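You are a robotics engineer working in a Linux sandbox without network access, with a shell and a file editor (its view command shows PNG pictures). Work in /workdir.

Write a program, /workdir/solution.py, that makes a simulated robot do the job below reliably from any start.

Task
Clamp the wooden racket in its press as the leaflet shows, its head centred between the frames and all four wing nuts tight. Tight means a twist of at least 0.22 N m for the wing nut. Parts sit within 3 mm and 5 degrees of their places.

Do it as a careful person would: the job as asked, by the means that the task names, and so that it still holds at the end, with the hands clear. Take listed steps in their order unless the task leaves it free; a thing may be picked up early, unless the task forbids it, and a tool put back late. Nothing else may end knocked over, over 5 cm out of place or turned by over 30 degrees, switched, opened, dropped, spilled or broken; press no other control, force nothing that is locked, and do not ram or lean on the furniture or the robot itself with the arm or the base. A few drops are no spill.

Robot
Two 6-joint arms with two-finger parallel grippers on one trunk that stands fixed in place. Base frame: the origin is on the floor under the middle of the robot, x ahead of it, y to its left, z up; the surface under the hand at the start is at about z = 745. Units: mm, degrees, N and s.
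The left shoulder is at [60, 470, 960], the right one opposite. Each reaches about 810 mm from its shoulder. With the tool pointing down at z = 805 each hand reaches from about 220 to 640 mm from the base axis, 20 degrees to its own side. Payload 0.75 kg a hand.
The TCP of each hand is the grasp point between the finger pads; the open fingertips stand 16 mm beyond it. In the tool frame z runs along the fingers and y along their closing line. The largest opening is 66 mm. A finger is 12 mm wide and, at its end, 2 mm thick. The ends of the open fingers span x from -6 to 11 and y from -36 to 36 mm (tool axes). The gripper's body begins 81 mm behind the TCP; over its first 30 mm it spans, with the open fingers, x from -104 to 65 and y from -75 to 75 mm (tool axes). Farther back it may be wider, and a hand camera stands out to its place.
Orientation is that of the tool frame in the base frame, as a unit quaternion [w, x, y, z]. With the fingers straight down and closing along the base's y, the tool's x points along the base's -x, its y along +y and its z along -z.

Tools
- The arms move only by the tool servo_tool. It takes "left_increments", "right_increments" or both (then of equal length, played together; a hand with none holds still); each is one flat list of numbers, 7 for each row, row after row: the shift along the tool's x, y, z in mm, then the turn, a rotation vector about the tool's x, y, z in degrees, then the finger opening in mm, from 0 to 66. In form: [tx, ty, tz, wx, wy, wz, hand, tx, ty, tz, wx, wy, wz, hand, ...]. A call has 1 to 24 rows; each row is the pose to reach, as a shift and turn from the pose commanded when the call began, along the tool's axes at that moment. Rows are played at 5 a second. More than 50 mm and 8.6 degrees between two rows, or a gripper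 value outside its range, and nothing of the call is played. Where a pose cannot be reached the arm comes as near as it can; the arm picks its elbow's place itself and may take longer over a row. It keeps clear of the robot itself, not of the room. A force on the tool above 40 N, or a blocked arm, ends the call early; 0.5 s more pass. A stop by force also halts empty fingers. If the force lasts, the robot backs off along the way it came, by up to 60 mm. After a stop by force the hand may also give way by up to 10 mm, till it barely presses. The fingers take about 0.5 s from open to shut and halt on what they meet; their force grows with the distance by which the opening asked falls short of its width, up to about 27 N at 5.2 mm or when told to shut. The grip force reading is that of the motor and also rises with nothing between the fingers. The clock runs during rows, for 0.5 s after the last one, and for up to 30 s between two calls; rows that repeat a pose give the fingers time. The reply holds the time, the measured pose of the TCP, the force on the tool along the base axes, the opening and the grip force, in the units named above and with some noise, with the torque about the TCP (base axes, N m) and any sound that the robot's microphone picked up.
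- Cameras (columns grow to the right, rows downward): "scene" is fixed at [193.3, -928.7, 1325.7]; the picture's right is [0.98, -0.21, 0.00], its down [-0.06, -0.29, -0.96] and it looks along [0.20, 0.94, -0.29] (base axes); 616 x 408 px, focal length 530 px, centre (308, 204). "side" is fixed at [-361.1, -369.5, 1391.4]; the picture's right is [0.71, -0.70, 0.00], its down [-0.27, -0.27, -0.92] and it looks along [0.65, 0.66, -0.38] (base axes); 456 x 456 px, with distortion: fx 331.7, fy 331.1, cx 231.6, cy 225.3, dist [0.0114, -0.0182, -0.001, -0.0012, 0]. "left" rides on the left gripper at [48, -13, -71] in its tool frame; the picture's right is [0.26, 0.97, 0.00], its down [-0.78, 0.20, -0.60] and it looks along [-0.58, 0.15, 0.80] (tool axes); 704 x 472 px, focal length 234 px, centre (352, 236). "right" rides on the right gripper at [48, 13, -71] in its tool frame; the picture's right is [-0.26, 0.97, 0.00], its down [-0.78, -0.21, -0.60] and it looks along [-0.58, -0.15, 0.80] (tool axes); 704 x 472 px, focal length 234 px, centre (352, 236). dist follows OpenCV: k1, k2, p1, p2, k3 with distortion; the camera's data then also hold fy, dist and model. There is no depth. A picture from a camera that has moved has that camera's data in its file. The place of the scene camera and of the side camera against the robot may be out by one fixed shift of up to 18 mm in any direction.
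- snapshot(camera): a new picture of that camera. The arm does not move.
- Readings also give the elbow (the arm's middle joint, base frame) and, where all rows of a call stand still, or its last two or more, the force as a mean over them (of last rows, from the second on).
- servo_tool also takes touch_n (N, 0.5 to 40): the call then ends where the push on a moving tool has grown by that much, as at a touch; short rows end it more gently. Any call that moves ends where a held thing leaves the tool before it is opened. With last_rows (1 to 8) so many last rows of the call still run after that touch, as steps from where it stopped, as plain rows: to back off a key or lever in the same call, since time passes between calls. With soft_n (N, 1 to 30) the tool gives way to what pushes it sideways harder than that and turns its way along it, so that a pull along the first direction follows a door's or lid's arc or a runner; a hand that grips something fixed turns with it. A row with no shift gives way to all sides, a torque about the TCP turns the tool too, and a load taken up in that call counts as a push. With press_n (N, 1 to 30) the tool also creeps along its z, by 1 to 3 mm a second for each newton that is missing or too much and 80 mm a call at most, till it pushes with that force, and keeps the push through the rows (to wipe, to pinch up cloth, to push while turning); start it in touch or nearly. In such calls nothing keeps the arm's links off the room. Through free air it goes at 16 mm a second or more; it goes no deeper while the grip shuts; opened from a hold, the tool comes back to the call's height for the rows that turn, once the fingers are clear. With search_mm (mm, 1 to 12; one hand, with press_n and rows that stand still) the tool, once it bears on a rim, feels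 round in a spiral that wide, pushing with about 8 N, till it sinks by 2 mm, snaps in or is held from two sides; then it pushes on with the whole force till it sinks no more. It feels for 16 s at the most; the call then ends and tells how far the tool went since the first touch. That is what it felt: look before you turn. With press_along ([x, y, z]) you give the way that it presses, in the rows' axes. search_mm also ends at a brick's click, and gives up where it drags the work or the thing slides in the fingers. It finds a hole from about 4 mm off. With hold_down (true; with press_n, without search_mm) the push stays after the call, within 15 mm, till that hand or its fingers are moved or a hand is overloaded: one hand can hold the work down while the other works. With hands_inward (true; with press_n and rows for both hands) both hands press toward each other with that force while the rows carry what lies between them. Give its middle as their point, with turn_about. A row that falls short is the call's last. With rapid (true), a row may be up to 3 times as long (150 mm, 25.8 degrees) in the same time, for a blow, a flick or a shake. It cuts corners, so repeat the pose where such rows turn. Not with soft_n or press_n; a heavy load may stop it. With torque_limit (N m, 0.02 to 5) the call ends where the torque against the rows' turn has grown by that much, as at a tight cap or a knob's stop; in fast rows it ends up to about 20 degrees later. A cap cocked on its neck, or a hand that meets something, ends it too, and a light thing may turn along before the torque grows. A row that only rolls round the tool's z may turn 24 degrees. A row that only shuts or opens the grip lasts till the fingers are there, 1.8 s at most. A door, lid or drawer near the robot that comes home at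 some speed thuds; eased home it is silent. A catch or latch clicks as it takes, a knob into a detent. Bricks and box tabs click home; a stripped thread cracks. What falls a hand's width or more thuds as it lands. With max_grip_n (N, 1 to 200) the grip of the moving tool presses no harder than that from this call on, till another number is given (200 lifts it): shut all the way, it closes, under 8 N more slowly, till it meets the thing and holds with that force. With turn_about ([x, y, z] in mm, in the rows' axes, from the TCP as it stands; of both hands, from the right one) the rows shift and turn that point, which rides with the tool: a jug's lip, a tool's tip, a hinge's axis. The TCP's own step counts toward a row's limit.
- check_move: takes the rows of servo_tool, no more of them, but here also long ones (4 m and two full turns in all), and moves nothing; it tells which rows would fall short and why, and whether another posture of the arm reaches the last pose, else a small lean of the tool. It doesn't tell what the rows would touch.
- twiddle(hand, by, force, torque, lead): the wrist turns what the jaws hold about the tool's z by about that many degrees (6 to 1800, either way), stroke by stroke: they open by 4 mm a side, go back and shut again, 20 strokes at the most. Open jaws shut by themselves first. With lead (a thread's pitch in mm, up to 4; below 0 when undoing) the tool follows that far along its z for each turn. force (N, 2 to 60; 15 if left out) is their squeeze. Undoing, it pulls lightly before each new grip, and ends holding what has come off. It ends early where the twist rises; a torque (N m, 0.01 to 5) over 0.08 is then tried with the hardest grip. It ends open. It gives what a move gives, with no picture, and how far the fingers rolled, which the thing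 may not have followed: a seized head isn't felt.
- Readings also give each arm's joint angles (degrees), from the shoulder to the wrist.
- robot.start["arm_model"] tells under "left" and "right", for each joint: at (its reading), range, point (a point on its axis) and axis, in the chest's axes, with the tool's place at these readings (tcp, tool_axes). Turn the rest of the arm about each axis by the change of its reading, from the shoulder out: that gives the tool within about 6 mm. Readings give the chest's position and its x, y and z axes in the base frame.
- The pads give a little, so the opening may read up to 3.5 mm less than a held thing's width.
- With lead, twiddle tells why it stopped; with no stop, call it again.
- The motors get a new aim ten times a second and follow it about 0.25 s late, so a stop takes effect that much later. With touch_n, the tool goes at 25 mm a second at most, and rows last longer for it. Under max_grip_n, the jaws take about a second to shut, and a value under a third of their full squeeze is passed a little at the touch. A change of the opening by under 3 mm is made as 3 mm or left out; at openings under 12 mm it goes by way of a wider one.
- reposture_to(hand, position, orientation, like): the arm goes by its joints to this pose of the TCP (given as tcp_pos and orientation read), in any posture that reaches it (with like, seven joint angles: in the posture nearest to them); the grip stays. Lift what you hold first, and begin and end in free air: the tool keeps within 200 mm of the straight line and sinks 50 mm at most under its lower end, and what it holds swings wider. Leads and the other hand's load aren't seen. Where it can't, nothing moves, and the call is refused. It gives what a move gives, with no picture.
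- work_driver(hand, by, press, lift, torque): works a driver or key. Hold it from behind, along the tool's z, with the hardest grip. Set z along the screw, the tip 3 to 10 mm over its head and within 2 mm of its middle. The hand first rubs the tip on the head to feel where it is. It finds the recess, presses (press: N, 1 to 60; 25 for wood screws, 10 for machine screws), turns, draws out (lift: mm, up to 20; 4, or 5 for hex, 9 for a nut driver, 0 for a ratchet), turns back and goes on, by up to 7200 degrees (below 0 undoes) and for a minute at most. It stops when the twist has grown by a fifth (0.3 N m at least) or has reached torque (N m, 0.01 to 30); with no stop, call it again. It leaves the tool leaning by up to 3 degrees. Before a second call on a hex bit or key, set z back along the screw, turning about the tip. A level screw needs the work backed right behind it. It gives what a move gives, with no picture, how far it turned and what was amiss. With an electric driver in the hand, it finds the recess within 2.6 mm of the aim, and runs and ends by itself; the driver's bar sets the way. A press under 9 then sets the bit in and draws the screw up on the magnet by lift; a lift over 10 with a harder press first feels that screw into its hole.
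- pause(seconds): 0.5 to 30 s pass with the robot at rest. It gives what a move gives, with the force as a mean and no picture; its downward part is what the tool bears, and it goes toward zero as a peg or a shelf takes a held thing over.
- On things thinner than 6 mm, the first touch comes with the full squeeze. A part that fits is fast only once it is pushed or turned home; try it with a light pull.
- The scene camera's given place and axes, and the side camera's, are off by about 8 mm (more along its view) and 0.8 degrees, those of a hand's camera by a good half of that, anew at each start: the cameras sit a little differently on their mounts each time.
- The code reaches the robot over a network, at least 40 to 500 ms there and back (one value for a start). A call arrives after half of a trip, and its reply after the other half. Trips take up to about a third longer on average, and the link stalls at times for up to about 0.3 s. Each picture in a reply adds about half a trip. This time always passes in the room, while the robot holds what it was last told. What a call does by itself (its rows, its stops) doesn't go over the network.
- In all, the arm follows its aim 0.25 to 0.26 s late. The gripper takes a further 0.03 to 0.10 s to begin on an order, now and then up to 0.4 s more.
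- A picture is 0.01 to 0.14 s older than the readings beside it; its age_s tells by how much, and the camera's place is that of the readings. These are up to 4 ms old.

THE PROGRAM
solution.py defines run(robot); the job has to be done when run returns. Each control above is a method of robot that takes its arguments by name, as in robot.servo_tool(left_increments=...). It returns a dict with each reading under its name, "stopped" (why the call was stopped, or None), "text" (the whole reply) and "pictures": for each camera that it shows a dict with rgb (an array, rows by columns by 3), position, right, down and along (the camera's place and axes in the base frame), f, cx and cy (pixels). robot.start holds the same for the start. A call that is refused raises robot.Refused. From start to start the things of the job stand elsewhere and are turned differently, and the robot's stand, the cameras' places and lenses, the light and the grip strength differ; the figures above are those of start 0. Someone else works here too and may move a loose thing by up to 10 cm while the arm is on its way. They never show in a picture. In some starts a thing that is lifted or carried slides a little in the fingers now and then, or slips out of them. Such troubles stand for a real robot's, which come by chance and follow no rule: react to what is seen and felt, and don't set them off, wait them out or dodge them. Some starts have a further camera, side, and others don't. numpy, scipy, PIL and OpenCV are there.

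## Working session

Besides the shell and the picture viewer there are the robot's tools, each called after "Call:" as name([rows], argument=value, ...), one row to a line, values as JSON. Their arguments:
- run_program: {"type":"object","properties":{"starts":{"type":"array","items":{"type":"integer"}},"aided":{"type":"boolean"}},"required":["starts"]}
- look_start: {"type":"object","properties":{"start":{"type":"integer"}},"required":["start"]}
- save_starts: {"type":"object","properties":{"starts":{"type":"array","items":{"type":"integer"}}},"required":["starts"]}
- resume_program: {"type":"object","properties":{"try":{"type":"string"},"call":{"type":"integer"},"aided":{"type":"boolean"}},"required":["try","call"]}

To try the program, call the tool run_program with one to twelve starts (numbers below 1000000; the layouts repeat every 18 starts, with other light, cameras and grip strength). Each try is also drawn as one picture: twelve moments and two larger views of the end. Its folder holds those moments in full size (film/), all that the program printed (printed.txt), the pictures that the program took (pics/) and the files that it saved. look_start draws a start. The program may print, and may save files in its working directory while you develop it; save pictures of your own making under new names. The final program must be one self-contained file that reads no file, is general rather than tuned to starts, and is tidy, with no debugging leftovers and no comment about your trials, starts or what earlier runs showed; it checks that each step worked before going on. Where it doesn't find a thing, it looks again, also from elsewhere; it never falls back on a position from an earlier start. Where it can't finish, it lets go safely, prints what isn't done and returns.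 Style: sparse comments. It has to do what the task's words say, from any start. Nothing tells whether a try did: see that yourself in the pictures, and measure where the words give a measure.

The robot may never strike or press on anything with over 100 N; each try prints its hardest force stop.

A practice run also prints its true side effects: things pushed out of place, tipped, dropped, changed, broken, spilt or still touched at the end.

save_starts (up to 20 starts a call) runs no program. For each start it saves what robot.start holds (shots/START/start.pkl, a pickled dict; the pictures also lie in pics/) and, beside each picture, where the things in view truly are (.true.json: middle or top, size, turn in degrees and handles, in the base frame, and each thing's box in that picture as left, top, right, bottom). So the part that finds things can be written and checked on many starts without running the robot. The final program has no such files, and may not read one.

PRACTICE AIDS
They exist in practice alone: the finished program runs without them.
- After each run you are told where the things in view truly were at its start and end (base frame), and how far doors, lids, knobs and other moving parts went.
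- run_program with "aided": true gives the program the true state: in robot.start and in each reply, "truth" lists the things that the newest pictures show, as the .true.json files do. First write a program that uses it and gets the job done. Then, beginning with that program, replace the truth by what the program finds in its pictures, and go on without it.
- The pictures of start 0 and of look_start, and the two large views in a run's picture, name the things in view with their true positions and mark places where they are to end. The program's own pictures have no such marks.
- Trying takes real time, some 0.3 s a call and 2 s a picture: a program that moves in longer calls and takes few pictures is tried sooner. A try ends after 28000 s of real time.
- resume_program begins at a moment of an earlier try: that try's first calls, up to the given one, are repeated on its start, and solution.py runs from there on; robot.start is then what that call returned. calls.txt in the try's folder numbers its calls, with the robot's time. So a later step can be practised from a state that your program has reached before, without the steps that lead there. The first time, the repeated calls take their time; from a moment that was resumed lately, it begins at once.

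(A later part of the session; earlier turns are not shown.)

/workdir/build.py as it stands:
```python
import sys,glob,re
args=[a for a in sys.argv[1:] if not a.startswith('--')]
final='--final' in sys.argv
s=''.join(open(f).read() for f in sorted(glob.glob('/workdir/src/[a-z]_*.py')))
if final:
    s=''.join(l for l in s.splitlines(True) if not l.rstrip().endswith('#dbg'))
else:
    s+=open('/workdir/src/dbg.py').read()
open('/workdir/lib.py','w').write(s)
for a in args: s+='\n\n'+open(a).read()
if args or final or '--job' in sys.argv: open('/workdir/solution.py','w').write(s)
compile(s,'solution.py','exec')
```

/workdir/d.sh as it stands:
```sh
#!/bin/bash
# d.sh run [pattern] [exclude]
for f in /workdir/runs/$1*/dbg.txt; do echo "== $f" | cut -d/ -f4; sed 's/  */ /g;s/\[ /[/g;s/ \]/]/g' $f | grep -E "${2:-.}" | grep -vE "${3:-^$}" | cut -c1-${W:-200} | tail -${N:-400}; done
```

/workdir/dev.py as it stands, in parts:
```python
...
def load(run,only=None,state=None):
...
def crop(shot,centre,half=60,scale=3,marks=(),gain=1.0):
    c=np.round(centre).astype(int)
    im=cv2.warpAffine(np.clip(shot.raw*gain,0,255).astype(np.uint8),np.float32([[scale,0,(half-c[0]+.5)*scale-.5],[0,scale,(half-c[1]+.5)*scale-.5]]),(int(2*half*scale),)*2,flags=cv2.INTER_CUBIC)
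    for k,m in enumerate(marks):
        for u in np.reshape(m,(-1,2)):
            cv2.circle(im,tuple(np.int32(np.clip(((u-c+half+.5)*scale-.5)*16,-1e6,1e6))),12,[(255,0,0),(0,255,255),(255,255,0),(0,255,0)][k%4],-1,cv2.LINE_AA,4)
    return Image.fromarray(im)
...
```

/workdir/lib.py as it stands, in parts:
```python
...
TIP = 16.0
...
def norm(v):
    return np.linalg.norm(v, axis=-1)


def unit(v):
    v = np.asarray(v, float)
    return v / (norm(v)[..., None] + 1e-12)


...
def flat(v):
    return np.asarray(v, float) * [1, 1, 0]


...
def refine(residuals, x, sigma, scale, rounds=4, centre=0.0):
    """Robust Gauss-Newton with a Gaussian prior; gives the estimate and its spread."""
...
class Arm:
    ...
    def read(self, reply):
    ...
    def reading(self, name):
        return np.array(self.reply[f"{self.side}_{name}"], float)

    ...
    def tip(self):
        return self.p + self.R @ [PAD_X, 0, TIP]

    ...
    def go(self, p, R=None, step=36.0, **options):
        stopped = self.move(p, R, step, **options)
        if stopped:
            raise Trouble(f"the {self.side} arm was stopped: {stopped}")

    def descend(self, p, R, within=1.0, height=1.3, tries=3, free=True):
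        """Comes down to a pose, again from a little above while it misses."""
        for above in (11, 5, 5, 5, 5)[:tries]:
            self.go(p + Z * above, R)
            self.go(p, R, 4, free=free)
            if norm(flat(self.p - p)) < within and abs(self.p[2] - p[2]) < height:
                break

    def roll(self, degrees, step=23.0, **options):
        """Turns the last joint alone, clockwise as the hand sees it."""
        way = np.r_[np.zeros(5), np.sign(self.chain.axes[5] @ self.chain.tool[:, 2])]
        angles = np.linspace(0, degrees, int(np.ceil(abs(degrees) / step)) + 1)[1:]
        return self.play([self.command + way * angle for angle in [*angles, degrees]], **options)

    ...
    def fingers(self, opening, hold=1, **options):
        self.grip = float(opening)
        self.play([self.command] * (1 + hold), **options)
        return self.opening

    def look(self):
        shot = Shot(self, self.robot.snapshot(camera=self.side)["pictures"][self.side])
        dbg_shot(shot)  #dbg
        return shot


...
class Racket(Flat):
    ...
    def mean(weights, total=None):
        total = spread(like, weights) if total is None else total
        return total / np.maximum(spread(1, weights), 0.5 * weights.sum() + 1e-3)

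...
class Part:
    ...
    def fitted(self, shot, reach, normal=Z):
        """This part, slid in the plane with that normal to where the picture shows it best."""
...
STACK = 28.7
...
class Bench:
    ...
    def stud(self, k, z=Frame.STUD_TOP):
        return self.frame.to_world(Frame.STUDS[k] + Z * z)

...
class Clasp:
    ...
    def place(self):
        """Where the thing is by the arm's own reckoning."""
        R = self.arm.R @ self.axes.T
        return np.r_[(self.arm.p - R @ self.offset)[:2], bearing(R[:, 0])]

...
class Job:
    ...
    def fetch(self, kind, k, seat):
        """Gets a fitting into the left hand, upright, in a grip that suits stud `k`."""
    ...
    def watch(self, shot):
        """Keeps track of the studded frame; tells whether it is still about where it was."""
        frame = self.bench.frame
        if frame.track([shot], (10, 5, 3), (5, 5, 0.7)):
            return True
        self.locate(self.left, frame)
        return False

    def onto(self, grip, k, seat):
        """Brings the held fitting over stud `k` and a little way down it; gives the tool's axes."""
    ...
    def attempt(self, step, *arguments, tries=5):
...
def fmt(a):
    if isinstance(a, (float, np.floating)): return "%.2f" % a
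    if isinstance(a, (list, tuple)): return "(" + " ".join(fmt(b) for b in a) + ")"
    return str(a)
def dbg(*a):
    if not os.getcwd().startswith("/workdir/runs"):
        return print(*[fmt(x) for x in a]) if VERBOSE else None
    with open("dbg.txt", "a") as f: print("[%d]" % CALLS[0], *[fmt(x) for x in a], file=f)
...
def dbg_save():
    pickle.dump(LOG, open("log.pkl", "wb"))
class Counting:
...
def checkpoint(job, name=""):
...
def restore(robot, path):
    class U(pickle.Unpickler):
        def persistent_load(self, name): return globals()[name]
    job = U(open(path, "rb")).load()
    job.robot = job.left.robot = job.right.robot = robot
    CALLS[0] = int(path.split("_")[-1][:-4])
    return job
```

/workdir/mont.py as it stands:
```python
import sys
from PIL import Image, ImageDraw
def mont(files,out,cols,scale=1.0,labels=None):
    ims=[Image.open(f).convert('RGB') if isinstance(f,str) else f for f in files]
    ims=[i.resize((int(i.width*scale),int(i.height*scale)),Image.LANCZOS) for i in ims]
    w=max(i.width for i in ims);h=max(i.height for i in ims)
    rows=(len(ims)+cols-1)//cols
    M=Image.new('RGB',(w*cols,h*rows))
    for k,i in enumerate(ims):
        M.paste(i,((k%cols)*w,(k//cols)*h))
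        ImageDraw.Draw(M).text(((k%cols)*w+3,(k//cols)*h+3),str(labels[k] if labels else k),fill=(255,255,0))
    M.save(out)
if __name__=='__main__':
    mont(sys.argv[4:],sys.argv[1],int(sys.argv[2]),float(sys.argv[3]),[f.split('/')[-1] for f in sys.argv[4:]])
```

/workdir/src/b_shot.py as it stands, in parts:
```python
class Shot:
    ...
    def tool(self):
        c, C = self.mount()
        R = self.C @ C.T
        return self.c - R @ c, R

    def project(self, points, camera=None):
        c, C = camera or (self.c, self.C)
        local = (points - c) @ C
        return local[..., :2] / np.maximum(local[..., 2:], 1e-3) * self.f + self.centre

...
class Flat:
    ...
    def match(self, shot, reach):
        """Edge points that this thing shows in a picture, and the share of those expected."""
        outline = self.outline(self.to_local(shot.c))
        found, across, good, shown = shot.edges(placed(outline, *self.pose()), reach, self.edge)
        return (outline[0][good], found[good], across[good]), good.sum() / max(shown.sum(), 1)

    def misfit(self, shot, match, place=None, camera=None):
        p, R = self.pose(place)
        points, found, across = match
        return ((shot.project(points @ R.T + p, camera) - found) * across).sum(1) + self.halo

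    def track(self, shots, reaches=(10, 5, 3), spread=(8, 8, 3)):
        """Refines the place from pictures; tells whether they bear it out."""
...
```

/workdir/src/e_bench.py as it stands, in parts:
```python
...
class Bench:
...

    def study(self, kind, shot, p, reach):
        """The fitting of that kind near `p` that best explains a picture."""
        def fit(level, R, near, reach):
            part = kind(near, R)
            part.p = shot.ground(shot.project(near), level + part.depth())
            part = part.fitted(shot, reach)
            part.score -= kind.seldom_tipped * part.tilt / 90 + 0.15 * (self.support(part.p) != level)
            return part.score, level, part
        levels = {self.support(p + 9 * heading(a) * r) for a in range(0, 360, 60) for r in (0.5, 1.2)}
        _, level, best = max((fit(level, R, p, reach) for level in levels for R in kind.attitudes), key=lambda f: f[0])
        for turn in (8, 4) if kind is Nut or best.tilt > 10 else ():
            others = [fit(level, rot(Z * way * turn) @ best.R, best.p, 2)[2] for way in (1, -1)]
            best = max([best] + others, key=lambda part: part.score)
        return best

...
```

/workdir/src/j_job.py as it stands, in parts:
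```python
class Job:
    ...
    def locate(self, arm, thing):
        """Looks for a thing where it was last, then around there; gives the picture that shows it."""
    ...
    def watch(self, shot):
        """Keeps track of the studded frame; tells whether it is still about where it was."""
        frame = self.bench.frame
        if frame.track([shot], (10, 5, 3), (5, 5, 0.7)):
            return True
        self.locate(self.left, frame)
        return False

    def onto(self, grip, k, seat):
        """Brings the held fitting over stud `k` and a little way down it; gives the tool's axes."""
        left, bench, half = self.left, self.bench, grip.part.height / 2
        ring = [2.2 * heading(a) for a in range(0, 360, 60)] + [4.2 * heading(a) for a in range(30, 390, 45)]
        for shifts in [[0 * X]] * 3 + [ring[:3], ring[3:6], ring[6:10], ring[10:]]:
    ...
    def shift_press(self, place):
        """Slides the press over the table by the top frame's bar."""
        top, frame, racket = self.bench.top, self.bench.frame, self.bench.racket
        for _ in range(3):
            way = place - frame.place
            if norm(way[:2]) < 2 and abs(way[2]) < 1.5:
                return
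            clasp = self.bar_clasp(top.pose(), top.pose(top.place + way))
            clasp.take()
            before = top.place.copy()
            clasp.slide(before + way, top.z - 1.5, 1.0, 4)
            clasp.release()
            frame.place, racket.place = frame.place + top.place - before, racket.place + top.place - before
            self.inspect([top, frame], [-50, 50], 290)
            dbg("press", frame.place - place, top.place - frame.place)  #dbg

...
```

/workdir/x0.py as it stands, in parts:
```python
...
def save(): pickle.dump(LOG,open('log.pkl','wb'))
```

View /workdir/v/a.png

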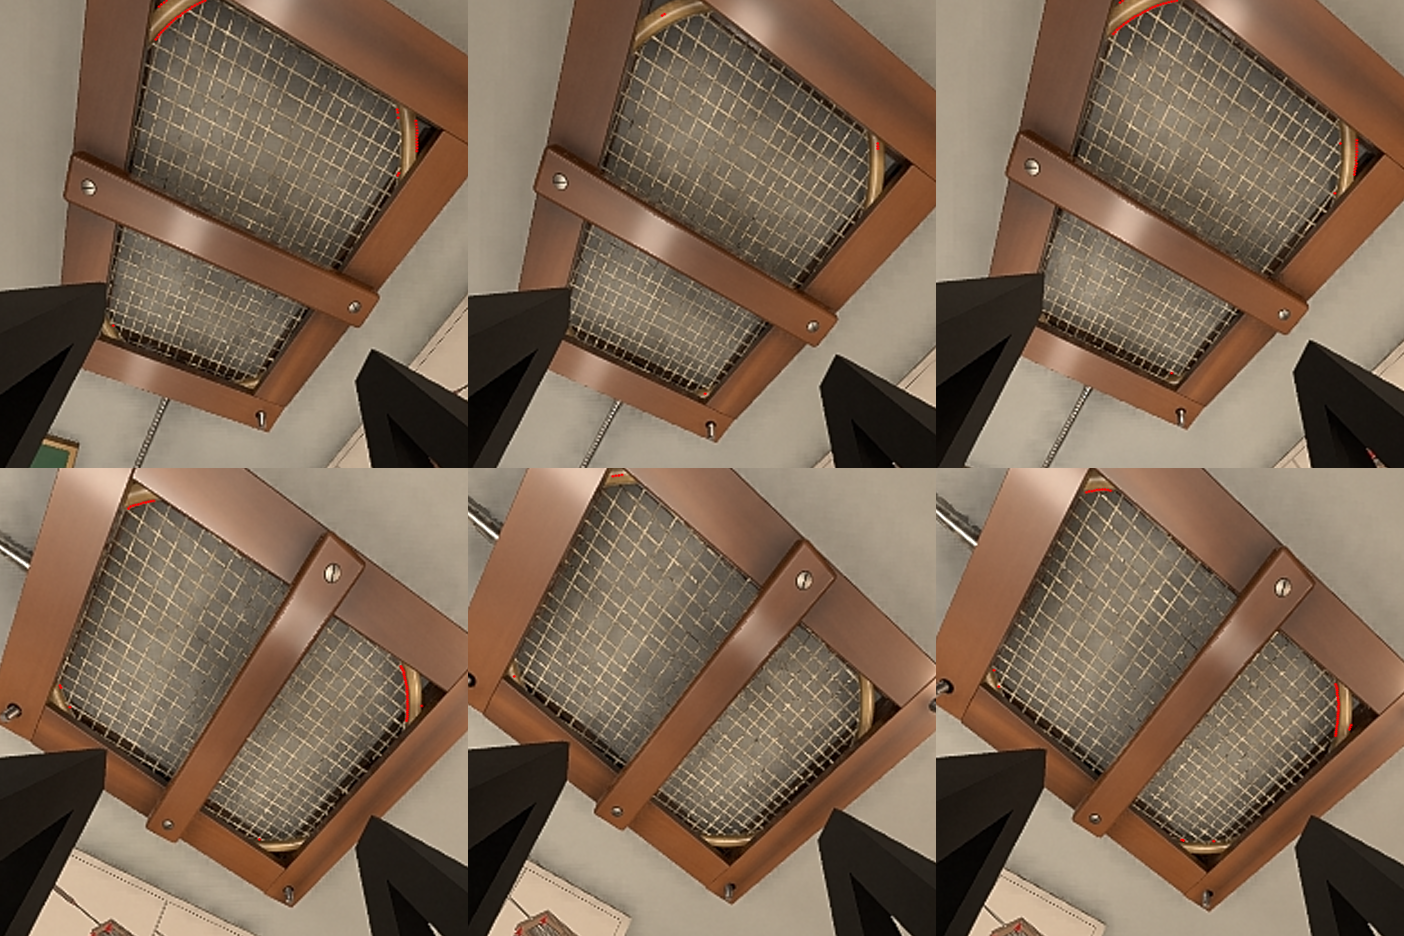

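```bash
cd /workdir && ls runs/018_start4/film; python3 -c "
from PIL import Image
im=Image.open('runs/018_start4/film.png'); print(im.size)
w,h=im.size
im.crop((0,int(h*0.55),w,h)).save('v/a.png')"; cat runs/018_start4/printed.txt | head
```

```text
00_0s.png
01_40s.png
02_67s.png
03_108s.png
04_156s.png
05_220s.png
06_277s.png
07_386s.png
08_529s.png
09_693s.png
10_769s.png
11_855s.png
(1280, 1000)
```

View /workdir/v/a.png

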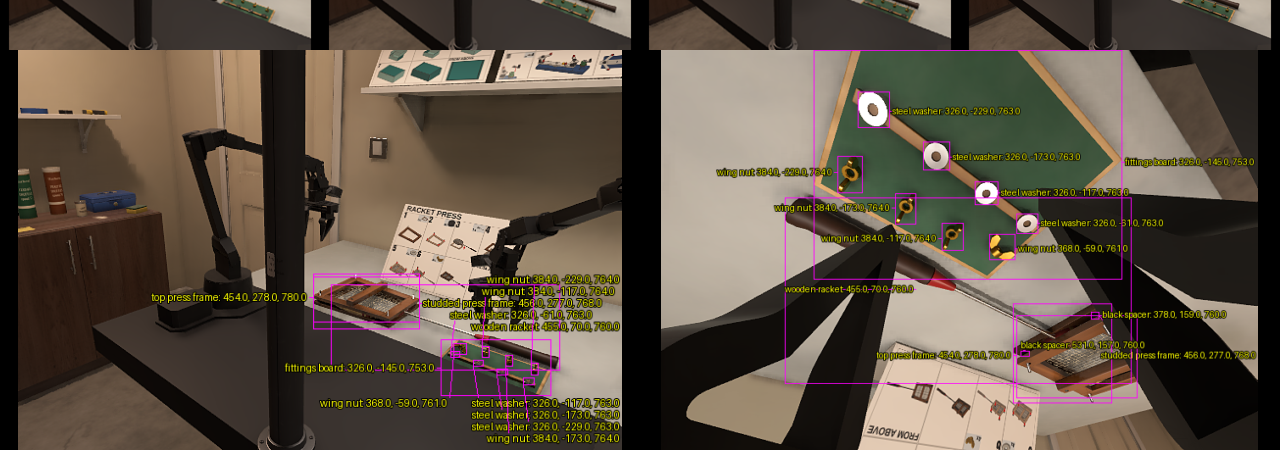

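```bash
cd /workdir && cat > e5.py <<'E'
def nut(job,k,top=0.36):
    L=job.left; b=job.bench; seat=STACK+3
    grip=job.fetch(Nut,k,seat); R=job.onto(grip,k,seat)
    p=grip.tool(b.stud(k)+Z*10,R)
    L.go(flat(L.p)+Z*(p[2]-10),R,3,free=False)
    dbg('pushed',L.p-p,L.q[5],L.tip[2]); checkpoint(job,'nut on')
    for n in range(30):
        t0=L.twist; q0=L.q[5]
        stop=L.roll(180,23 if n<12 else 9,torque_limit=0.12)
        dbg('stroke',n,q0-L.q[5],t0,L.twist,L.opening,L.p-b.stud(k,seat),L.reading('force'),stop)
        if stop: break
        L.fingers(48); L.roll(-180)
        if n==1:
            L.descend(b.stud(k,seat+2.5+TIP)-R@[0.5,0,0],R,0.8,1.2)
        if n%4==1: L.look()
        L.fingers(0,2)
    checkpoint(job,'seated')
    for n in range(40):
        if L.twist>top: break
        L.roll(3); dbg('step',L.q[5],L.command[5]-L.q[5],L.twist,L.opening,L.p-b.stud(k,seat))
    L.look()
    L.fingers(48); dbg('open',L.q[5],L.twist); L.look(); L.go(L.p+50*Z); job.watch(L.look())
def run(robot):
    robot=Counting(robot)
    job=restore(robot,'/workdir/runs/018_start4/state_418.pkl'); L=job.left; b=job.bench
    try:
        for k in range(4):
            job.attempt(job.slip_on,Washer,k,STACK,tries=2)
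        checkpoint(job,'washers')
        nut(job,0); checkpoint(job,'nut0')
    except Exception:
        dbg(traceback.format_exc()); checkpoint(job,'fail')
    finally: dbg_save()
E
python3 build.py e5.py
```

```text
(no output)
```

Call:
resume_program(try="018_start4", call=418)

```text
start 4: the program ran to its end; ended at 963 s after 122 calls; force stops 0; side effects: none; picture: runs/019_start4/film.png
truly, at the start (base frame, mm): studded press frame middle [481.0, 209.0, 768.0], turned -91.0 degrees; wooden racket middle [333.0, 327.0, 756.0], turned -91.0 degrees; top press frame middle [632.0, 547.0, 759.0], turned -114.0 degrees; black spacer middle [284.0, -79.0, 759.0], turned 46.0 degrees; steel washer middle [326.0, -61.0, 763.0], turned 90.0 degrees; black spacer middle [428.0, -219.0, 755.0], turned -98.0 degrees; steel washer middle [326.0, -117.0, 763.0], turned 90.0 degrees; black spacer middle [427.0, -114.0, 754.0], turned -79.0 degrees; steel washer middle [326.0, -173.0, 763.0], turned 90.0 degrees; black spacer middle [278.0, -117.0, 759.0], turned 7.0 degrees; steel washer middle [326.0, -229.0, 763.0], turned 90.0 degrees; wing nut middle [369.0, -57.0, 761.0], turned -101.0 degrees; wing nut middle [384.0, -117.0, 764.0], turned -180.0 degrees; wing nut middle [384.0, -173.0, 764.0], turned -180.0 degrees; wing nut middle [384.0, -229.0, 764.0], turned -180.0 degrees; fittings board middle [326.0, -145.0, 753.0], turned -90.0 degrees
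truly, at the end (base frame, mm): studded press frame middle [455.0, 277.0, 768.0], turned -91.0 degrees; wooden racket middle [455.0, 70.0, 760.0], turned -90.0 degrees; top press frame middle [454.0, 278.0, 780.0], turned -91.0 degrees; steel washer middle [406.0, 312.0, 763.0], turned -156.0 degrees; steel washer middle [406.0, 306.0, 766.0], turned -162.0 degrees; steel washer middle [326.0, -173.0, 763.0], turned 90.0 degrees; steel washer middle [326.0, -229.0, 763.0], turned 90.0 degrees; wing nut middle [368.0, -59.0, 761.0], turned -101.0 degrees; wing nut middle [384.0, -117.0, 764.0], turned -180.0 degrees; wing nut middle [384.0, -173.0, 764.0], turned -180.0 degrees; wing nut middle [384.0, -229.0, 764.0], turned -180.0 degrees; red scrap tray middle [491.0, -475.0, 759.0], turned -90.0 degrees; fittings board middle [326.0, -145.0, 753.0], turned -90.0 degrees; press leaflet middle [754.0, 147.0, 878.0], turned -91.0 degrees
```

```bash
cd /workdir && ./d.sh 019 '.' 'track|scan|candid' | head -130
```

```text
019_start4
[421] close washer [328.48 -60.96 763.5] [-0.23 0.21 0.] 0.00 0.86 grip left 270.00 6
[425] shut [-0.38 1.06 -1.21] 20.80
[427] held washer 20.80 0.69 [0.78 0.23 0.39]
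[430] held washer 20.80 0.35 [0.22 0.16 0.09]
[435] held washer 20.80 0.34 [-0.13 0.06 -0.08]
[446] held washer 20.80 0.43 [0.08 0.14 0.02]
[451] held washer 20.80 0.41 [0.08 0.15 0.02]
[456] held washer 20.80 0.45 [-0.13 0.09 -0.08]
[461] held washer 20.80 0.36 [0.12 0.15 0.04]
[466] held washer 20.80 0.32 [0.03 0.15 -0.01]
[469] TROUBLE slip_on the washer does not go onto its stud
[470] TEXT servo_tool stopped in row 24 (left hand): the force on the tool changed by as much as was asked; the commanded pose now lies on the row's line, as far along as the tool got
[475] close washer [328.72 -117.39 763.5] [-0.23 0.13 0.] 0.00 0.86 grip left 270.00 21
[479] shut [-0.57 -0.85 -0.35] 20.80
[481] held washer 20.80 0.64 [-0.37 -0.02 -0.19]
[484] held washer 20.80 0.37 [0.14 0.23 0.04]
[489] held washer 20.80 0.39 [0.08 0.15 0.02]
[504] held washer 20.80 0.37 [0.01 0.22 -0.03]
[517] held washer 20.80 0.40 [0.08 0.21 0.01]
[522] held washer 20.80 0.34 [0.06 0.13 0.01]
[529] held washer 20.80 0.34 [-0.01 0.06 -0.02]
[534] held washer 20.80 0.36 [-0.02 0.12 -0.03]
[537] TROUBLE slip_on the washer does not go onto its stud
[538] TEXT servo_tool stopped in row 24 (left hand): the force on the tool changed by as much as was asked; the commanded pose now lies on the row's line, as far along as the tool got
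[540] Traceback (most recent call last):
 File "solution.py", line 1699, in run
 job.attempt(job.slip_on,Washer,k,STACK,tries=2)
 ~~~~~~~~~~~^^^^^^^^^^^^^^^^^^^^^^^^^^^^^^^^^^^^
 File "solution.py", line 1609, in attempt
 return step(*arguments)
 File "solution.py", line 1452, in slip_on
 R = self.onto(grip, k, seat)
 File "solution.py", line 1435, in onto
 raise Trouble(f"the {grip.part.name} does not go onto its stud")
<run_path>.Trouble: the washer does not go onto its stud
[540] CHECKPOINT fail clock 962.50 cpu 5.20
```

```bash
cd /workdir && ./d.sh 019 'track|candid' | sed -n 2,12p; python3 - <<'E'
s=open('src/j_job.py').read()
s=s.replace('''        frame = self.bench.frame
        if frame.track([shot], (10, 5, 3), (5, 5, 0.7)):
            return True
        self.locate(self.left, frame)
        return False
''','''        frame = self.bench.frame
        upper = self.bench.top if frame.covered else frame
        before = upper.place.copy()
        steady = upper.track([shot], (10, 5, 3), (5, 5, 0.7))
        if not steady:
            self.locate(self.left, upper)
        if frame.covered:
            self.bench.carry_along(before)
        return steady
''')
s=s.replace('''            frame.place, racket.place = frame.place + top.place - before, racket.place + top.place - before
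''','''            self.bench.carry_along(before)
''')
s=s.replace("top, frame, racket = self.bench.top, self.bench.frame, self.bench.racket\n        for _ in range(3):","top, frame = self.bench.top, self.bench.frame\n        for _ in range(3):")
open('src/j_job.py','w').write(s)
s=open('src/e_bench.py').read()
s=s.replace('''    def study(self, kind''','''    def carry_along(self, before):
        """The top frame has moved from `before`, and with it what lies under it."""
        for thing in (self.frame, self.racket):
            thing.place = thing.place + self.top.place - before

    def study(self, kind''')
open('src/e_bench.py','w').write(s)
E
python3 build.py e5.py
```

```text
[433] candidate Frame [460. 280. -0.45] 0.34
[433] track Frame [458.71 279.27 0.91] [-1.29 -0.73 1.36] 0.51 [0.71 0.27 0.33]
[438] candidate Frame [460. 280. 0.91] 0.32
[438] track Frame [458.58 278.99 0.78] [-1.42 -1.01 -0.13] 0.47 [0.81 0.27 0.33]
[440] candidate Frame [460. 276. 0.91] 0.42
[440] track Frame [457.38 276.95 1.38] [-2.62 0.95 0.47] 0.48 [0.6 0.58 0.49]
[444] candidate Frame [460. 280. 0.91] 0.45
[444] track Frame [443.2 277.66 -0.1] [-16.8 -2.34 -1.02] 0.68 [0.96 0.41 0.67]
[449] candidate Frame [460. 280. -0.1] 0.37
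[449] track Frame [456.92 279.56 0.59] [-3.08 -0.44 0.69] 0.61 [0.84 0.26 0.34]
[454] candidate Frame [460. 280. 0.59] 0.34
```

Call:
resume_program(try="018_start4", call=418)

```text
start 4: the program ran to its end; ended at 904 s after 88 calls; force stops 0; side effects: none; picture: runs/020_start4/film.png
truly, at the start (base frame, mm): studded press frame middle [481.0, 209.0, 768.0], turned -91.0 degrees; wooden racket middle [333.0, 327.0, 756.0], turned -91.0 degrees; top press frame middle [632.0, 547.0, 759.0], turned -114.0 degrees; black spacer middle [284.0, -79.0, 759.0], turned 46.0 degrees; steel washer middle [326.0, -61.0, 763.0], turned 90.0 degrees; black spacer middle [428.0, -219.0, 755.0], turned -98.0 degrees; steel washer middle [326.0, -117.0, 763.0], turned 90.0 degrees; black spacer middle [427.0, -114.0, 754.0], turned -79.0 degrees; steel washer middle [326.0, -173.0, 763.0], turned 90.0 degrees; black spacer middle [278.0, -117.0, 759.0], turned 7.0 degrees; steel washer middle [326.0, -229.0, 763.0], turned 90.0 degrees; wing nut middle [369.0, -57.0, 761.0], turned -101.0 degrees; wing nut middle [384.0, -117.0, 764.0], turned -180.0 degrees; wing nut middle [384.0, -173.0, 764.0], turned -180.0 degrees; wing nut middle [384.0, -229.0, 764.0], turned -180.0 degrees; fittings board middle [326.0, -145.0, 753.0], turned -90.0 degrees
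truly, at the end (base frame, mm): studded press frame middle [456.0, 277.0, 768.0], turned -91.0 degrees; wooden racket middle [455.0, 70.0, 760.0], turned -90.0 degrees; top press frame middle [454.0, 278.0, 780.0], turned -91.0 degrees; steel washer middle [555.0, 393.0, 777.0], turned 171.0 degrees; steel washer middle [372.0, 391.0, 777.0], turned 115.0 degrees; steel washer middle [364.0, 394.0, 789.0], turned 137.0 degrees; steel washer middle [326.0, -229.0, 763.0], turned 90.0 degrees; wing nut middle [368.0, -59.0, 761.0], turned -101.0 degrees; wing nut middle [384.0, -117.0, 764.0], turned -180.0 degrees; wing nut middle [384.0, -173.0, 764.0], turned -180.0 degrees; wing nut middle [384.0, -229.0, 764.0], turned -180.0 degrees; red scrap tray middle [491.0, -475.0, 759.0], turned -90.0 degrees; fittings board middle [326.0, -145.0, 753.0], turned -90.0 degrees
```

```bash
cd /workdir && ./d.sh 020 '.' 'scan|candid|held|track Board' | head -130
```

```text
020_start4
[421] close washer [328.58 -61.1 763.5] [-0.13 0.07 0.] 0.00 0.86 grip left 270.00 6
[425] shut [0.83 -0.3 0.93] 20.80
[430] track TopFrame [455.7 278.98 -0.74] [-0.24 0.05 -0.14] 0.62 [0.11 0.16 0.09]
[435] onto washer 0 [0. 0. 0.] [0.02 0.45 2.98] [0.18 0.63 -6.85]
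[439] track TopFrame [455.43 279.12 -0.79] [-0.28 0.14 -0.05] 0.61 [0.11 0.16 0.08]
[439] seated washer 0 [0.09 0.61 0.] 0.80
[442] close washer [328.7 -117.36 763.5] [-0.24 0.16 0.] 0.00 0.85 grip left 270.00 21
[446] shut [1.47 -1.08 0.75] 20.80
[451] track TopFrame [453.8 281.2 -1.24] [-1.63 2.09 -0.45] 0.58 [0.3 0.22 0.17]
[456] onto washer 1 [0. 0. 0.] [-0.5 0.56 3.34] [0.15 -0.64 -7.49]
[460] track TopFrame [453.64 281.62 -1.48] [-0.15 0.42 -0.23] 0.47 [0.27 0.18 0.12]
[463] track TopFrame [456.39 278.96 -0.49] [0.39 -1.04 0.75] 0.61 [0.16 0.14 0.1]
[463] seated washer 1 [3.85 3.46 0.] 0.21
[463] TROUBLE slip_on a washer is not on its stud
[467] close washer [329.25 -173.73 763.5] [0.02 0.43 0.] 0.00 0.81 grip right 90.00 0
[471] shut [-0.03 -0.8 -1.05] 20.80
[473] restage washer [328.7 -61.52 764.3] [0. 0. 71.53]
[481] staged [0.13 -0.04 -0.8] 0.00 0.75
[486] close washer [328. -61.15 763.5] [-0.83 0.41 0.] 0.00 0.85 grip left 270.00 6
[492] shut [0.41 -0.36 0.02] 20.50
[497] track TopFrame [456.07 278.96 -0.49] [-0.32 -0.01 0.] 0.72 [0.08 0.13 0.06]
[502] onto washer 1 [0. 0. 0.] [-0.24 0.22 3.15] [1.83 0.1 -4.96]
[506] track TopFrame [455.9 278.82 -0.5] [-0.17 -0.14 -0.01] 0.71 [0.08 0.11 0.06]
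[506] seated washer 1 [-0.39 -2.66 0.] 0.17
[506] TROUBLE slip_on a washer is not on its stud
[506] Traceback (most recent call last):
 File "solution.py", line 1708, in run
 job.attempt(job.slip_on,Washer,k,STACK,tries=2)
 ~~~~~~~~~~~^^^^^^^^^^^^^^^^^^^^^^^^^^^^^^^^^^^^
 File "solution.py", line 1618, in attempt
 return step(*arguments)
 File "solution.py", line 1469, in slip_on
 raise Trouble(f"a {kind.name} is not on its stud")
<run_path>.Trouble: a washer is not on its stud
[506] CHECKPOINT fail clock 903.50 cpu 3.18
```

```bash
cd /workdir && cat > an15.py <<'E'
from dev import *
lib.VERBOSE=False
ims=[]
job,shots=load('020',state='runs/018_start4/state_418.pkl')
b=job.bench
for n,k in ((430,0),(439,0),(451,1),(460,1),(497,1),(506,1)):
    s=shots[n]; ims.append(crop(s,s.project(b.stud(k)),50,3.4,[s.project(b.stud(k))]))
for run in ('016_start4','016_start1'):
    job,shots=load(run); b=job.bench; c=0
    for n,s in shots.items():
        if s.arm.side=='left' and 14<s.opening<19:
            p=s.tool()[0]; k=np.argmin([norm(b.stud(k)-p) for k in range(4)])
            if norm(b.stud(k)-p)<70 and c<3: c+=1; ims.append(crop(s,s.project(b.stud(k)),50,3.4,[s.project(b.stud(k))]))
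W=Image.new('RGB',(340*4,340*3))
for i,im in enumerate(ims[:12]): W.paste(im,(340*(i%4),340*(i//4)))
W.save('v/a.png')
E
python3 an15.py
```

```text
(no output)
```

View /workdir/v/a.png

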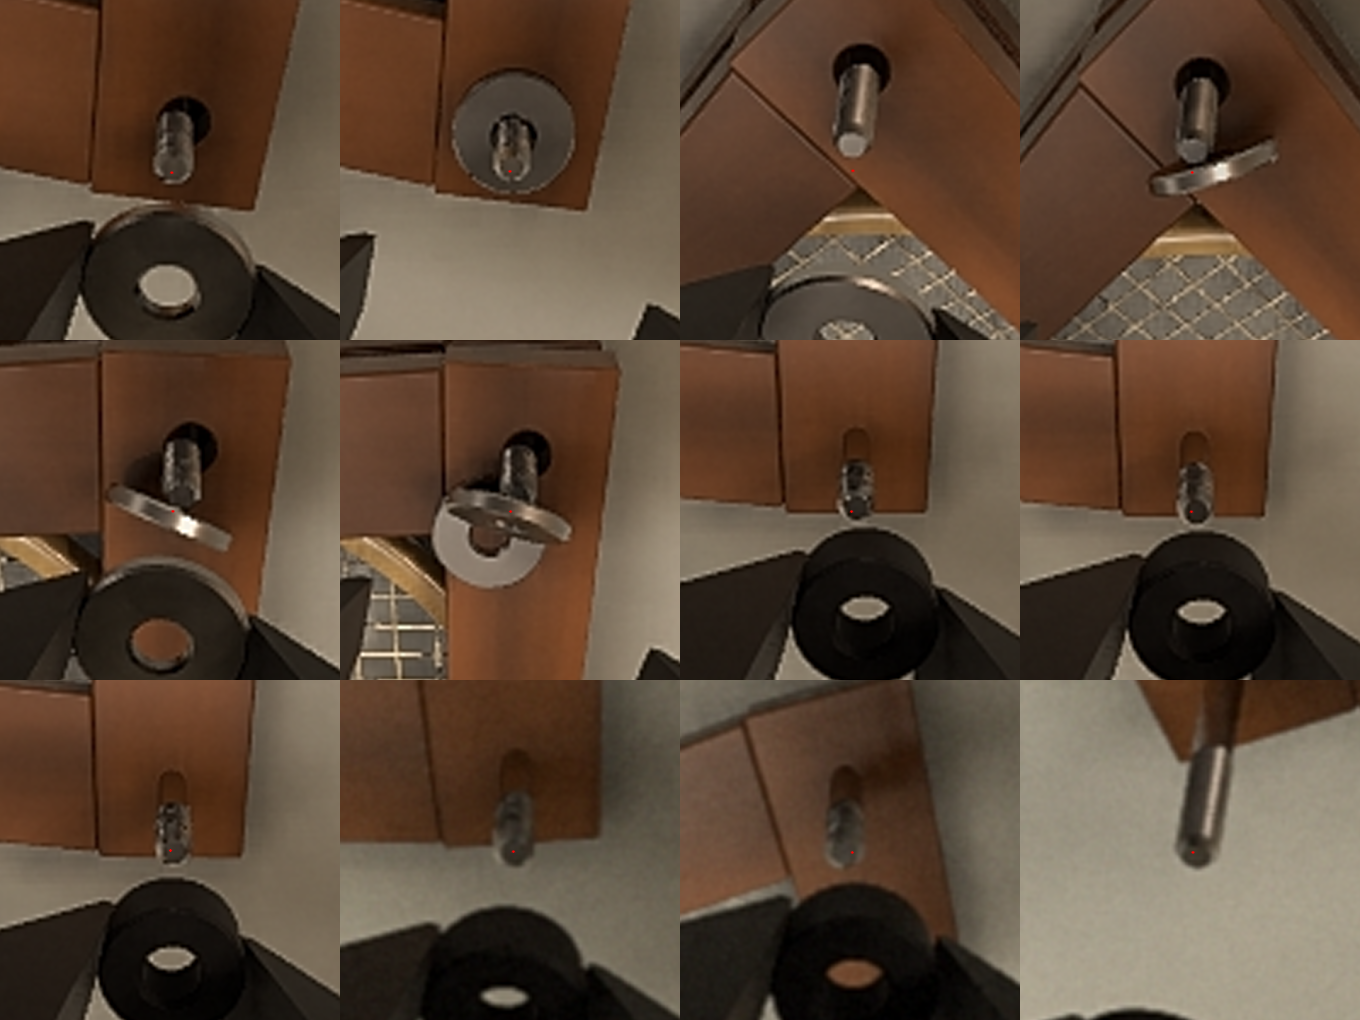

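```bash
cd /workdir && cat > an16.py <<'E'
from dev import *
lib.VERBOSE=False
def fitz(thing,s,spread=(5,5,1,4)):
    p0,z0=thing.place.copy(),thing.z
    x=np.r_[p0,0.]; st=x.copy()
    for reach in (12,6,3,3):
        thing.place,thing.z=x[:3],z0+x[3]
        m,share=thing.match(s,reach)
        if len(m[0])<20: thing.place,thing.z=p0,z0; return None
        def res(x):
            thing.z=z0+x[3]; return thing.misfit(s,m,x[:3])
        x,d=refine(res,x,spread,max(.5,reach/5),3,st)
    r=res(x); thing.place,thing.z=p0,z0
    return x-st,d,len(r),np.mean(abs(r)<1.2)*share
def depth(kind,s,off,axes):
    p,R=s.tool(); e=kind(p+R@off,R@axes); ray=unit(e.p-s.c); e=e.fitted(s,6,ray)
    ds=np.arange(-6,6.1,1.0); sc=[kind(e.p+ray*d,e.R).fitted(s,1.5,ray).score for d in ds]
    i=np.clip(np.argmax(sc),2,10); c=np.polyfit(ds[i-2:i+3],sc[i-2:i+3],2); d=-c[1]/2/c[0]
    return (e.p+ray*d-p)@R,max(sc)
import sys
for run,state in (('020','runs/018_start4/state_418.pkl'),('016_start4','runs/016_start4/state_298.pkl'),('016_start1','runs/016_start1/state_225.pkl')):
    job,shots=load(run,state=state); b=job.bench; print(run); c=0
    for n,s in shots.items():
        p,R=s.tool()
        if n<45 or s.arm.side!='left' or p[2]>850 or (run!='020' and n>200): continue
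        k=np.argmin([norm(b.stud(k)-p) for k in range(4)])
        lean=np.degrees(np.arccos(-R[2,2]))
        near=norm(b.stud(k)-p)<90
        thing=(b.top if run=='020' else b.frame) if near else b.board
        f=fitz(thing,s)
        held=''
        if 15<s.opening<22:
            kind=Washer if s.opening>19 else Spacer
            held=fmt(depth(kind,s,np.array([3.5,0,12.]),R.T))
        print(n,'stud%d'%k if near else 'board',np.round(p),'%.0f'%lean,'op',s.opening,fmt(f) if f else None,held)
E
python3 an16.py | sed 's/  */ /g;s/\[ /[/g;s/ \]/]/g'
```

```text
020
421 board [329. -65. 819.] 6 op 41.5 ([-0.1 0.16 0.04 0.32] [0.15 0.09 0.07 0.19] 91 0.90) 
427 board [328. -64. 817.] 6 op 20.8 ([-0.41 0.33 -0. 0.16] [0.18 0.09 0.08 0.21] 73 0.90) ([3.86 0.4 13.25] 0.73)
430 stud0 [559. 393. 834.] 6 op 20.8 ([-3.79 -0.87 -0.18 6.45] [0.27 0.18 0.08 0.58] 78 0.77) ([4.75 0.19 11.99] 0.34)
439 stud0 [558. 394. 847.] 6 op 35.8 ([-3.7 -0.67 -0.21 6.37] [0.33 0.16 0.08 0.71] 82 0.75) 
442 board [328. -117. 817.] 21 op 41.8 ([-0.19 -1.15 0.16 0.47] [0.14 0.75 0.17 0.14] 60 0.88) 
448 board [329. -116. 818.] 21 op 20.8 ([-0.19 -1.49 0.09 0.41] [0.15 1.25 0.18 0.15] 52 0.90) ([3.86 -0.04 11.31] 0.65)
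451 stud1 [361. 397. 835.] 21 op 20.8 ([-1.6 1.93 -0.51 -1.07] [0.32 0.23 0.16 0.34] 100 0.61) ([10.82 0.32 11.05] 0.38)
486 board [330. -64. 819.] 6 op 41.8 ([-0.02 0.14 0.04 0.17] [0.15 0.09 0.08 0.19] 90 0.86) 
494 board [328. -63. 818.] 6 op 20.5 ([-0.32 0.28 -0.01 0.05] [0.18 0.09 0.08 0.22] 71 0.86) ([3.8 0.38 12.33] 0.73)
497 stud1 [364. 393. 835.] 6 op 20.5 ([0.54 0.15 0.1 -1.51] [0.13 0.14 0.06 0.35] 146 0.72) ([3.47 0.52 13.32] 0.48)
506 stud1 [363. 395. 846.] 6 op 36.5 ([0.38 0.05 0.07 -1.62] [0.13 0.12 0.06 0.31] 189 0.74) 
016_start4
49 board [281. -118. 813.] 15 op 38.0 ([-0.11 0.22 0.03 0.3] [0.11 0.07 0.09 0.19] 79 0.95) 
76 board [261. 12. 804.] 0 op 38.0 ([-0.2 1.23 -0.02 -0.16] [0.16 1.17 0.12 1.43] 67 0.77) 
82 board [257. 13. 802.] 0 op 16.8 None ([3.65 0.3 14.56] 0.92)
85 stud0 [586. 326. 838.] nan op 16.8 ([0.01 0.87 -0.78 -0.04] [0.19 0.16 0.06 0.62] 139 0.95) ([3.66 0.33 14.62] 0.82)
90 stud0 [587. 325. 837.] 1 op 16.8 ([0.34 1.05 -0.92 -0.09] [0.19 0.16 0.06 0.61] 135 0.96) ([3.61 0.37 14.7] 0.83)
95 stud0 [588. 324. 837.] 1 op 16.8 ([0.24 1.04 -0.98 0.05] [0.19 0.16 0.06 0.62] 134 0.92) ([3.61 0.35 14.65] 0.84)
100 stud0 [590. 324. 839.] 1 op 16.8 ([0.69 1.09 -1.07 -0.51] [0.19 0.17 0.06 0.64] 136 0.92) ([3.64 0.33 14.62] 0.85)
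115 stud0 [588. 324. 837.] 0 op 16.8 ([0.64 1.22 -1.15 -0.2] [0.19 0.16 0.06 0.61] 137 0.96) ([3.62 0.37 14.69] 0.83)
126 stud0 [588. 325. 829.] nan op 31.8 ([0.32 1.24 -1.04 0.11] [0.18 0.15 0.06 0.56] 129 0.96) 
153 board [261. 13. 804.] nan op 37.8 ([-0.15 0.83 -0.01 -0.63] [0.17 1.25 0.12 1.53] 66 0.73) 
159 board [259. 13. 804.] 1 op 16.5 None ([1.81 0.42 15.3] 0.88)
162 stud1 [391. 327. 838.] nan op 16.5 ([-1.23 2.11 -0.77 -1.] [0.13 0.15 0.09 0.3] 140 0.94) ([0.81 0.74 17.27] 0.83)
169 stud1 [386. 330. 830.] nan op 31.5 ([-1.52 1.88 -0.85 -1.23] [0.16 0.09 0.08 0.24] 188 0.97) 
197 board [259. 31. 806.] 12 op 37.5 ([-0.64 1.32 0.02 -0.89] [0.2 2.66 0.14 2.32] 68 0.89) 
016_start1
67 board [291. -2. 805.] 6 op 38.0 ([-0.99 -0.25 0.09 0.41] [2.13 1.47 0.24 1.2] 68 0.78) 
73 board [291. -2. 803.] 6 op 16.8 ([0.12 -0.32 0.16 0.26] [2.57 1.76 0.41 1.42] 45 0.81) ([2.25 0.38 15.31] 0.86)
76 stud0 [622. 279. 838.] 6 op 16.8 ([0.99 0.27 -0.38 -0.65] [0.19 0.15 0.06 0.54] 127 0.95) ([2.21 0.46 15.41] 0.80)
85 stud0 [622. 280. 831.] 6 op 31.8 ([0.81 0.35 -0.26 -0.2] [0.19 0.15 0.06 0.51] 122 0.90) 
109 board [291. -2. 806.] nan op 37.8 ([-2.07 0.41 0.12 1.09] [1.49 1.01 0.21 0.89] 74 0.79) 
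115 board [293. -3. 805.] 1 op 16.5 ([-0.33 -0.28 0.22 0.4] [2.27 1.53 0.34 1.37] 50 0.92) ([1.98 0.36 14.85] 0.84)
118 stud1 [426. 277. 839.] 0 op 16.5 ([0.62 -0.59 -0.12 0.11] [0.19 0.17 0.11 0.23] 114 0.94) ([1.12 0.59 16.47] 0.82)
125 stud1 [426. 276. 831.] 0 op 32.5 ([0.52 -0.37 -0.08 0.4] [0.18 0.13 0.1 0.19] 159 0.96) 
155 board [290. 5. 805.] 36 op 38.5 ([-0.74 -0.58 -0.13 1.11] [0.22 3.32 0.15 1.45] 71 0.83) 
161 board [291. 5. 806.] 36 op 16.5 None ([0.8 1.51 18.27] 0.90)
164 stud2 [594. 48. 838.] 36 op 16.5 ([0.12 -0.12 -0.1 0.87] [0.65 0.38 0.16 0.77] 46 0.98) ([0.73 -0.62 18.09] 0.89)
175 stud2 [597. 48. 832.] 36 op 31.5 ([-0.34 0.42 -0.19 0.95] [0.57 0.33 0.16 0.64] 44 0.92) /workdir/an16.py:27: RuntimeWarning: invalid value encountered in arccos
  lean=np.degrees(np.arccos(-R[2,2]))
```

```bash
cd /workdir && ./d.sh 016_start4 'onto|held|shut|seated|track Frame' | sed -n 1,62p | cut -c1-130
```

```text
016_start4
[59] shut [1.04 2.53 -0.09] 16.50
[61] held spacer 16.50 0.87 [-0.76 0.02 -0.37]
[80] shut [0.32 -1.86 -0.54] 16.80
[82] held spacer 16.80 0.85 [-0.36 -0.04 -0.17]
[85] held spacer 16.80 0.76 [0.06 -0.06 0.04]
[85] track Frame [482.47 209.66 -0.96] [0.19 -0.02 -0.19] 0.95 [0.07 0.16 0.06]
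[88] onto spacer 0 [0. 0. 0.] [-0.39 0.34 4.81] [0.4 -0.08 -2.1]
[90] held spacer 16.80 0.77 [-0.03 -0.08 -0.01]
[90] track Frame [482.79 209.85 -1.11] [0.32 0.19 -0.14] 0.96 [0.07 0.16 0.06]
[93] onto spacer 0 [0. 0. 0.] [-0.07 -0.11 2.11] [0.22 -0.22 -1.89]
[95] held spacer 16.80 0.77 [-0.01 -0.08 0.]
[95] track Frame [482.72 209.81 -1.17] [-0.07 -0.04 -0.06] 0.93 [0.07 0.16 0.06]
[98] onto spacer 0 [0. 0. 0.] [-0.52 -0.37 1.51] [0.49 -0.28 -1.79]
[100] held spacer 16.80 0.79 [0.01 -0.09 0.02]
[100] track Frame [483.01 209.84 -1.27] [0.29 0.03 -0.1] 0.93 [0.07 0.15 0.06]
[103] onto spacer 0 [2.2 0. 0.] [0.09 0.17 4.02] [2.19 -0.35 -0.37]
[110] onto spacer 0 [1.1 1.91 0.] [0.23 -0.76 3.01] [2.14 -1.17 -0.48]
[113] onto spacer 0 [-1.1 1.91 0.] [0.74 -0.04 4.1] [0.84 -1.46 -2.31]
[115] held spacer 16.80 0.76 [0.01 -0.05 0.01]
[115] track Frame [483.05 210.02 -1.35] [0.04 0.17 -0.08] 0.94 [0.07 0.15 0.06]
[122] onto spacer 0 [-2.2 0. 0.] [0.9 -0.24 4.29] [0.18 -0.07 -6.64]
[126] track Frame [482.82 210.04 -1.23] [-0.23 0.03 0.12] 0.95 [0.07 0.15 0.06]
[126] seated spacer 0 [-0.49 0.1 0.] 0.66
[137] shut [0.27 -0.67 0.08] 16.50
[139] held spacer 16.50 0.74 [-0.33 -0.01 -0.17]
[157] shut [1.57 0.27 -0.06] 16.50
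[159] held spacer 16.50 0.82 [0.08 -0.02 0.04]
[162] held spacer 16.50 0.75 [-0. -0.06 0.01]
[162] track Frame [481.04 210.98 -0.91] [-1.78 0.94 0.32] 0.93 [0.12 0.15 0.08]
[165] onto spacer 1 [0. 0. 0.] [-0.45 0.26 3.97] [-1.21 0.66 -8.66]
[169] track Frame [480.61 210.7 -1.03] [-0.42 -0.28 -0.12] 0.91 [0.14 0.09 0.08]
[169] seated spacer 1 [0. 0.22 0.] 0.66
[182] shut [-0.01 -0.56 -0.06] 16.50
[184] held spacer 16.50 0.76 [0.46 -0.17 0.23]
[205] shut [-0.1 0.38 0.77] 16.50
[207] held spacer 16.50 0.77 [-0.21 -0.13 -0.09]
[210] held spacer 16.50 0.76 [0.12 0.13 0.04]
[210] track Frame [483.25 209.23 -1.11] [2.64 -1.47 -0.08] 0.97 [0.07 0.13 0.08]
[217] onto spacer 2 [0. 0. 0.] [-0.04 -0.74 5.43] [0.25 -0.47 -0.29]
[219] held spacer 16.50 0.77 [0. 0.03 -0.]
[219] track Frame [483.4 208.71 -1.07] [0.15 -0.52 0.04] 0.97 [0.08 0.13 0.09]
[222] onto spacer 2 [0. 0. 0.] [-0.29 0.43 3.91] [-1.2 0.86 -9.32]
[226] track Frame [483.38 208.42 -1.11] [-0.02 -0.29 -0.04] 0.96 [0.08 0.13 0.09]
[226] seated spacer 2 [0.01 0.64 0.] 0.64
[256] shut [-0.1 -0.75 0.24] 16.80
[258] held spacer 16.80 0.81 [0.31 0.01 0.15]
[261] held spacer 16.80 0.82 [-0.02 0.09 -0.02]
[261] track Frame [482.54 209.53 -0.86] [-0.85 1.12 0.26] 0.96 [0.12 0.17 0.11]
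[264] onto spacer 3 [0. 0. 0.] [-0.45 0.16 3.71] [0.01 -0.27 -3.]
[266] held spacer 16.80 0.81 [-0.01 0.05 -0.02]
[266] track Frame [482.49 209.65 -0.86] [-0.04 0.12 -0.] 0.95 [0.12 0.17 0.1]
[273] onto spacer 3 [0. 0. 0.] [0.51 -0.47 4.13] [1.68 -1.41 -1.97]
[275] held spacer 16.80 0.81 [0.04 0.13 0.]
[275] track Frame [482.58 209.08 -0.55] [0.08 -0.57 0.31] 0.96 [0.12 0.17 0.11]
[278] onto spacer 3 [0. 0. 0.] [-0.14 -0.06 3.54] [0.53 -1.09 -2.77]
[280] held spacer 16.80 0.83 [-0.01 0.11 -0.02]
[280] track Frame [482.79 208.78 -0.35] [0.21 -0.3 0.2] 0.95 [0.12 0.18 0.11]
[283] onto spacer 3 [2.2 0. 0.] [0.69 -0.27 4.59] [1.76 -1.7 -1.11]
[286] onto spacer 3 [1.1 1.91 0.] [-0.2 0.64 3.15] [1.78 -1.79 -1.23]
[289] onto spacer 3 [-1.1 1.91 0.] [-0.33 0.23 2.23] [2.16 -1.5 -1.15]
[291] held spacer 16.80 0.82 [0.01 0.11 -0.01]
```

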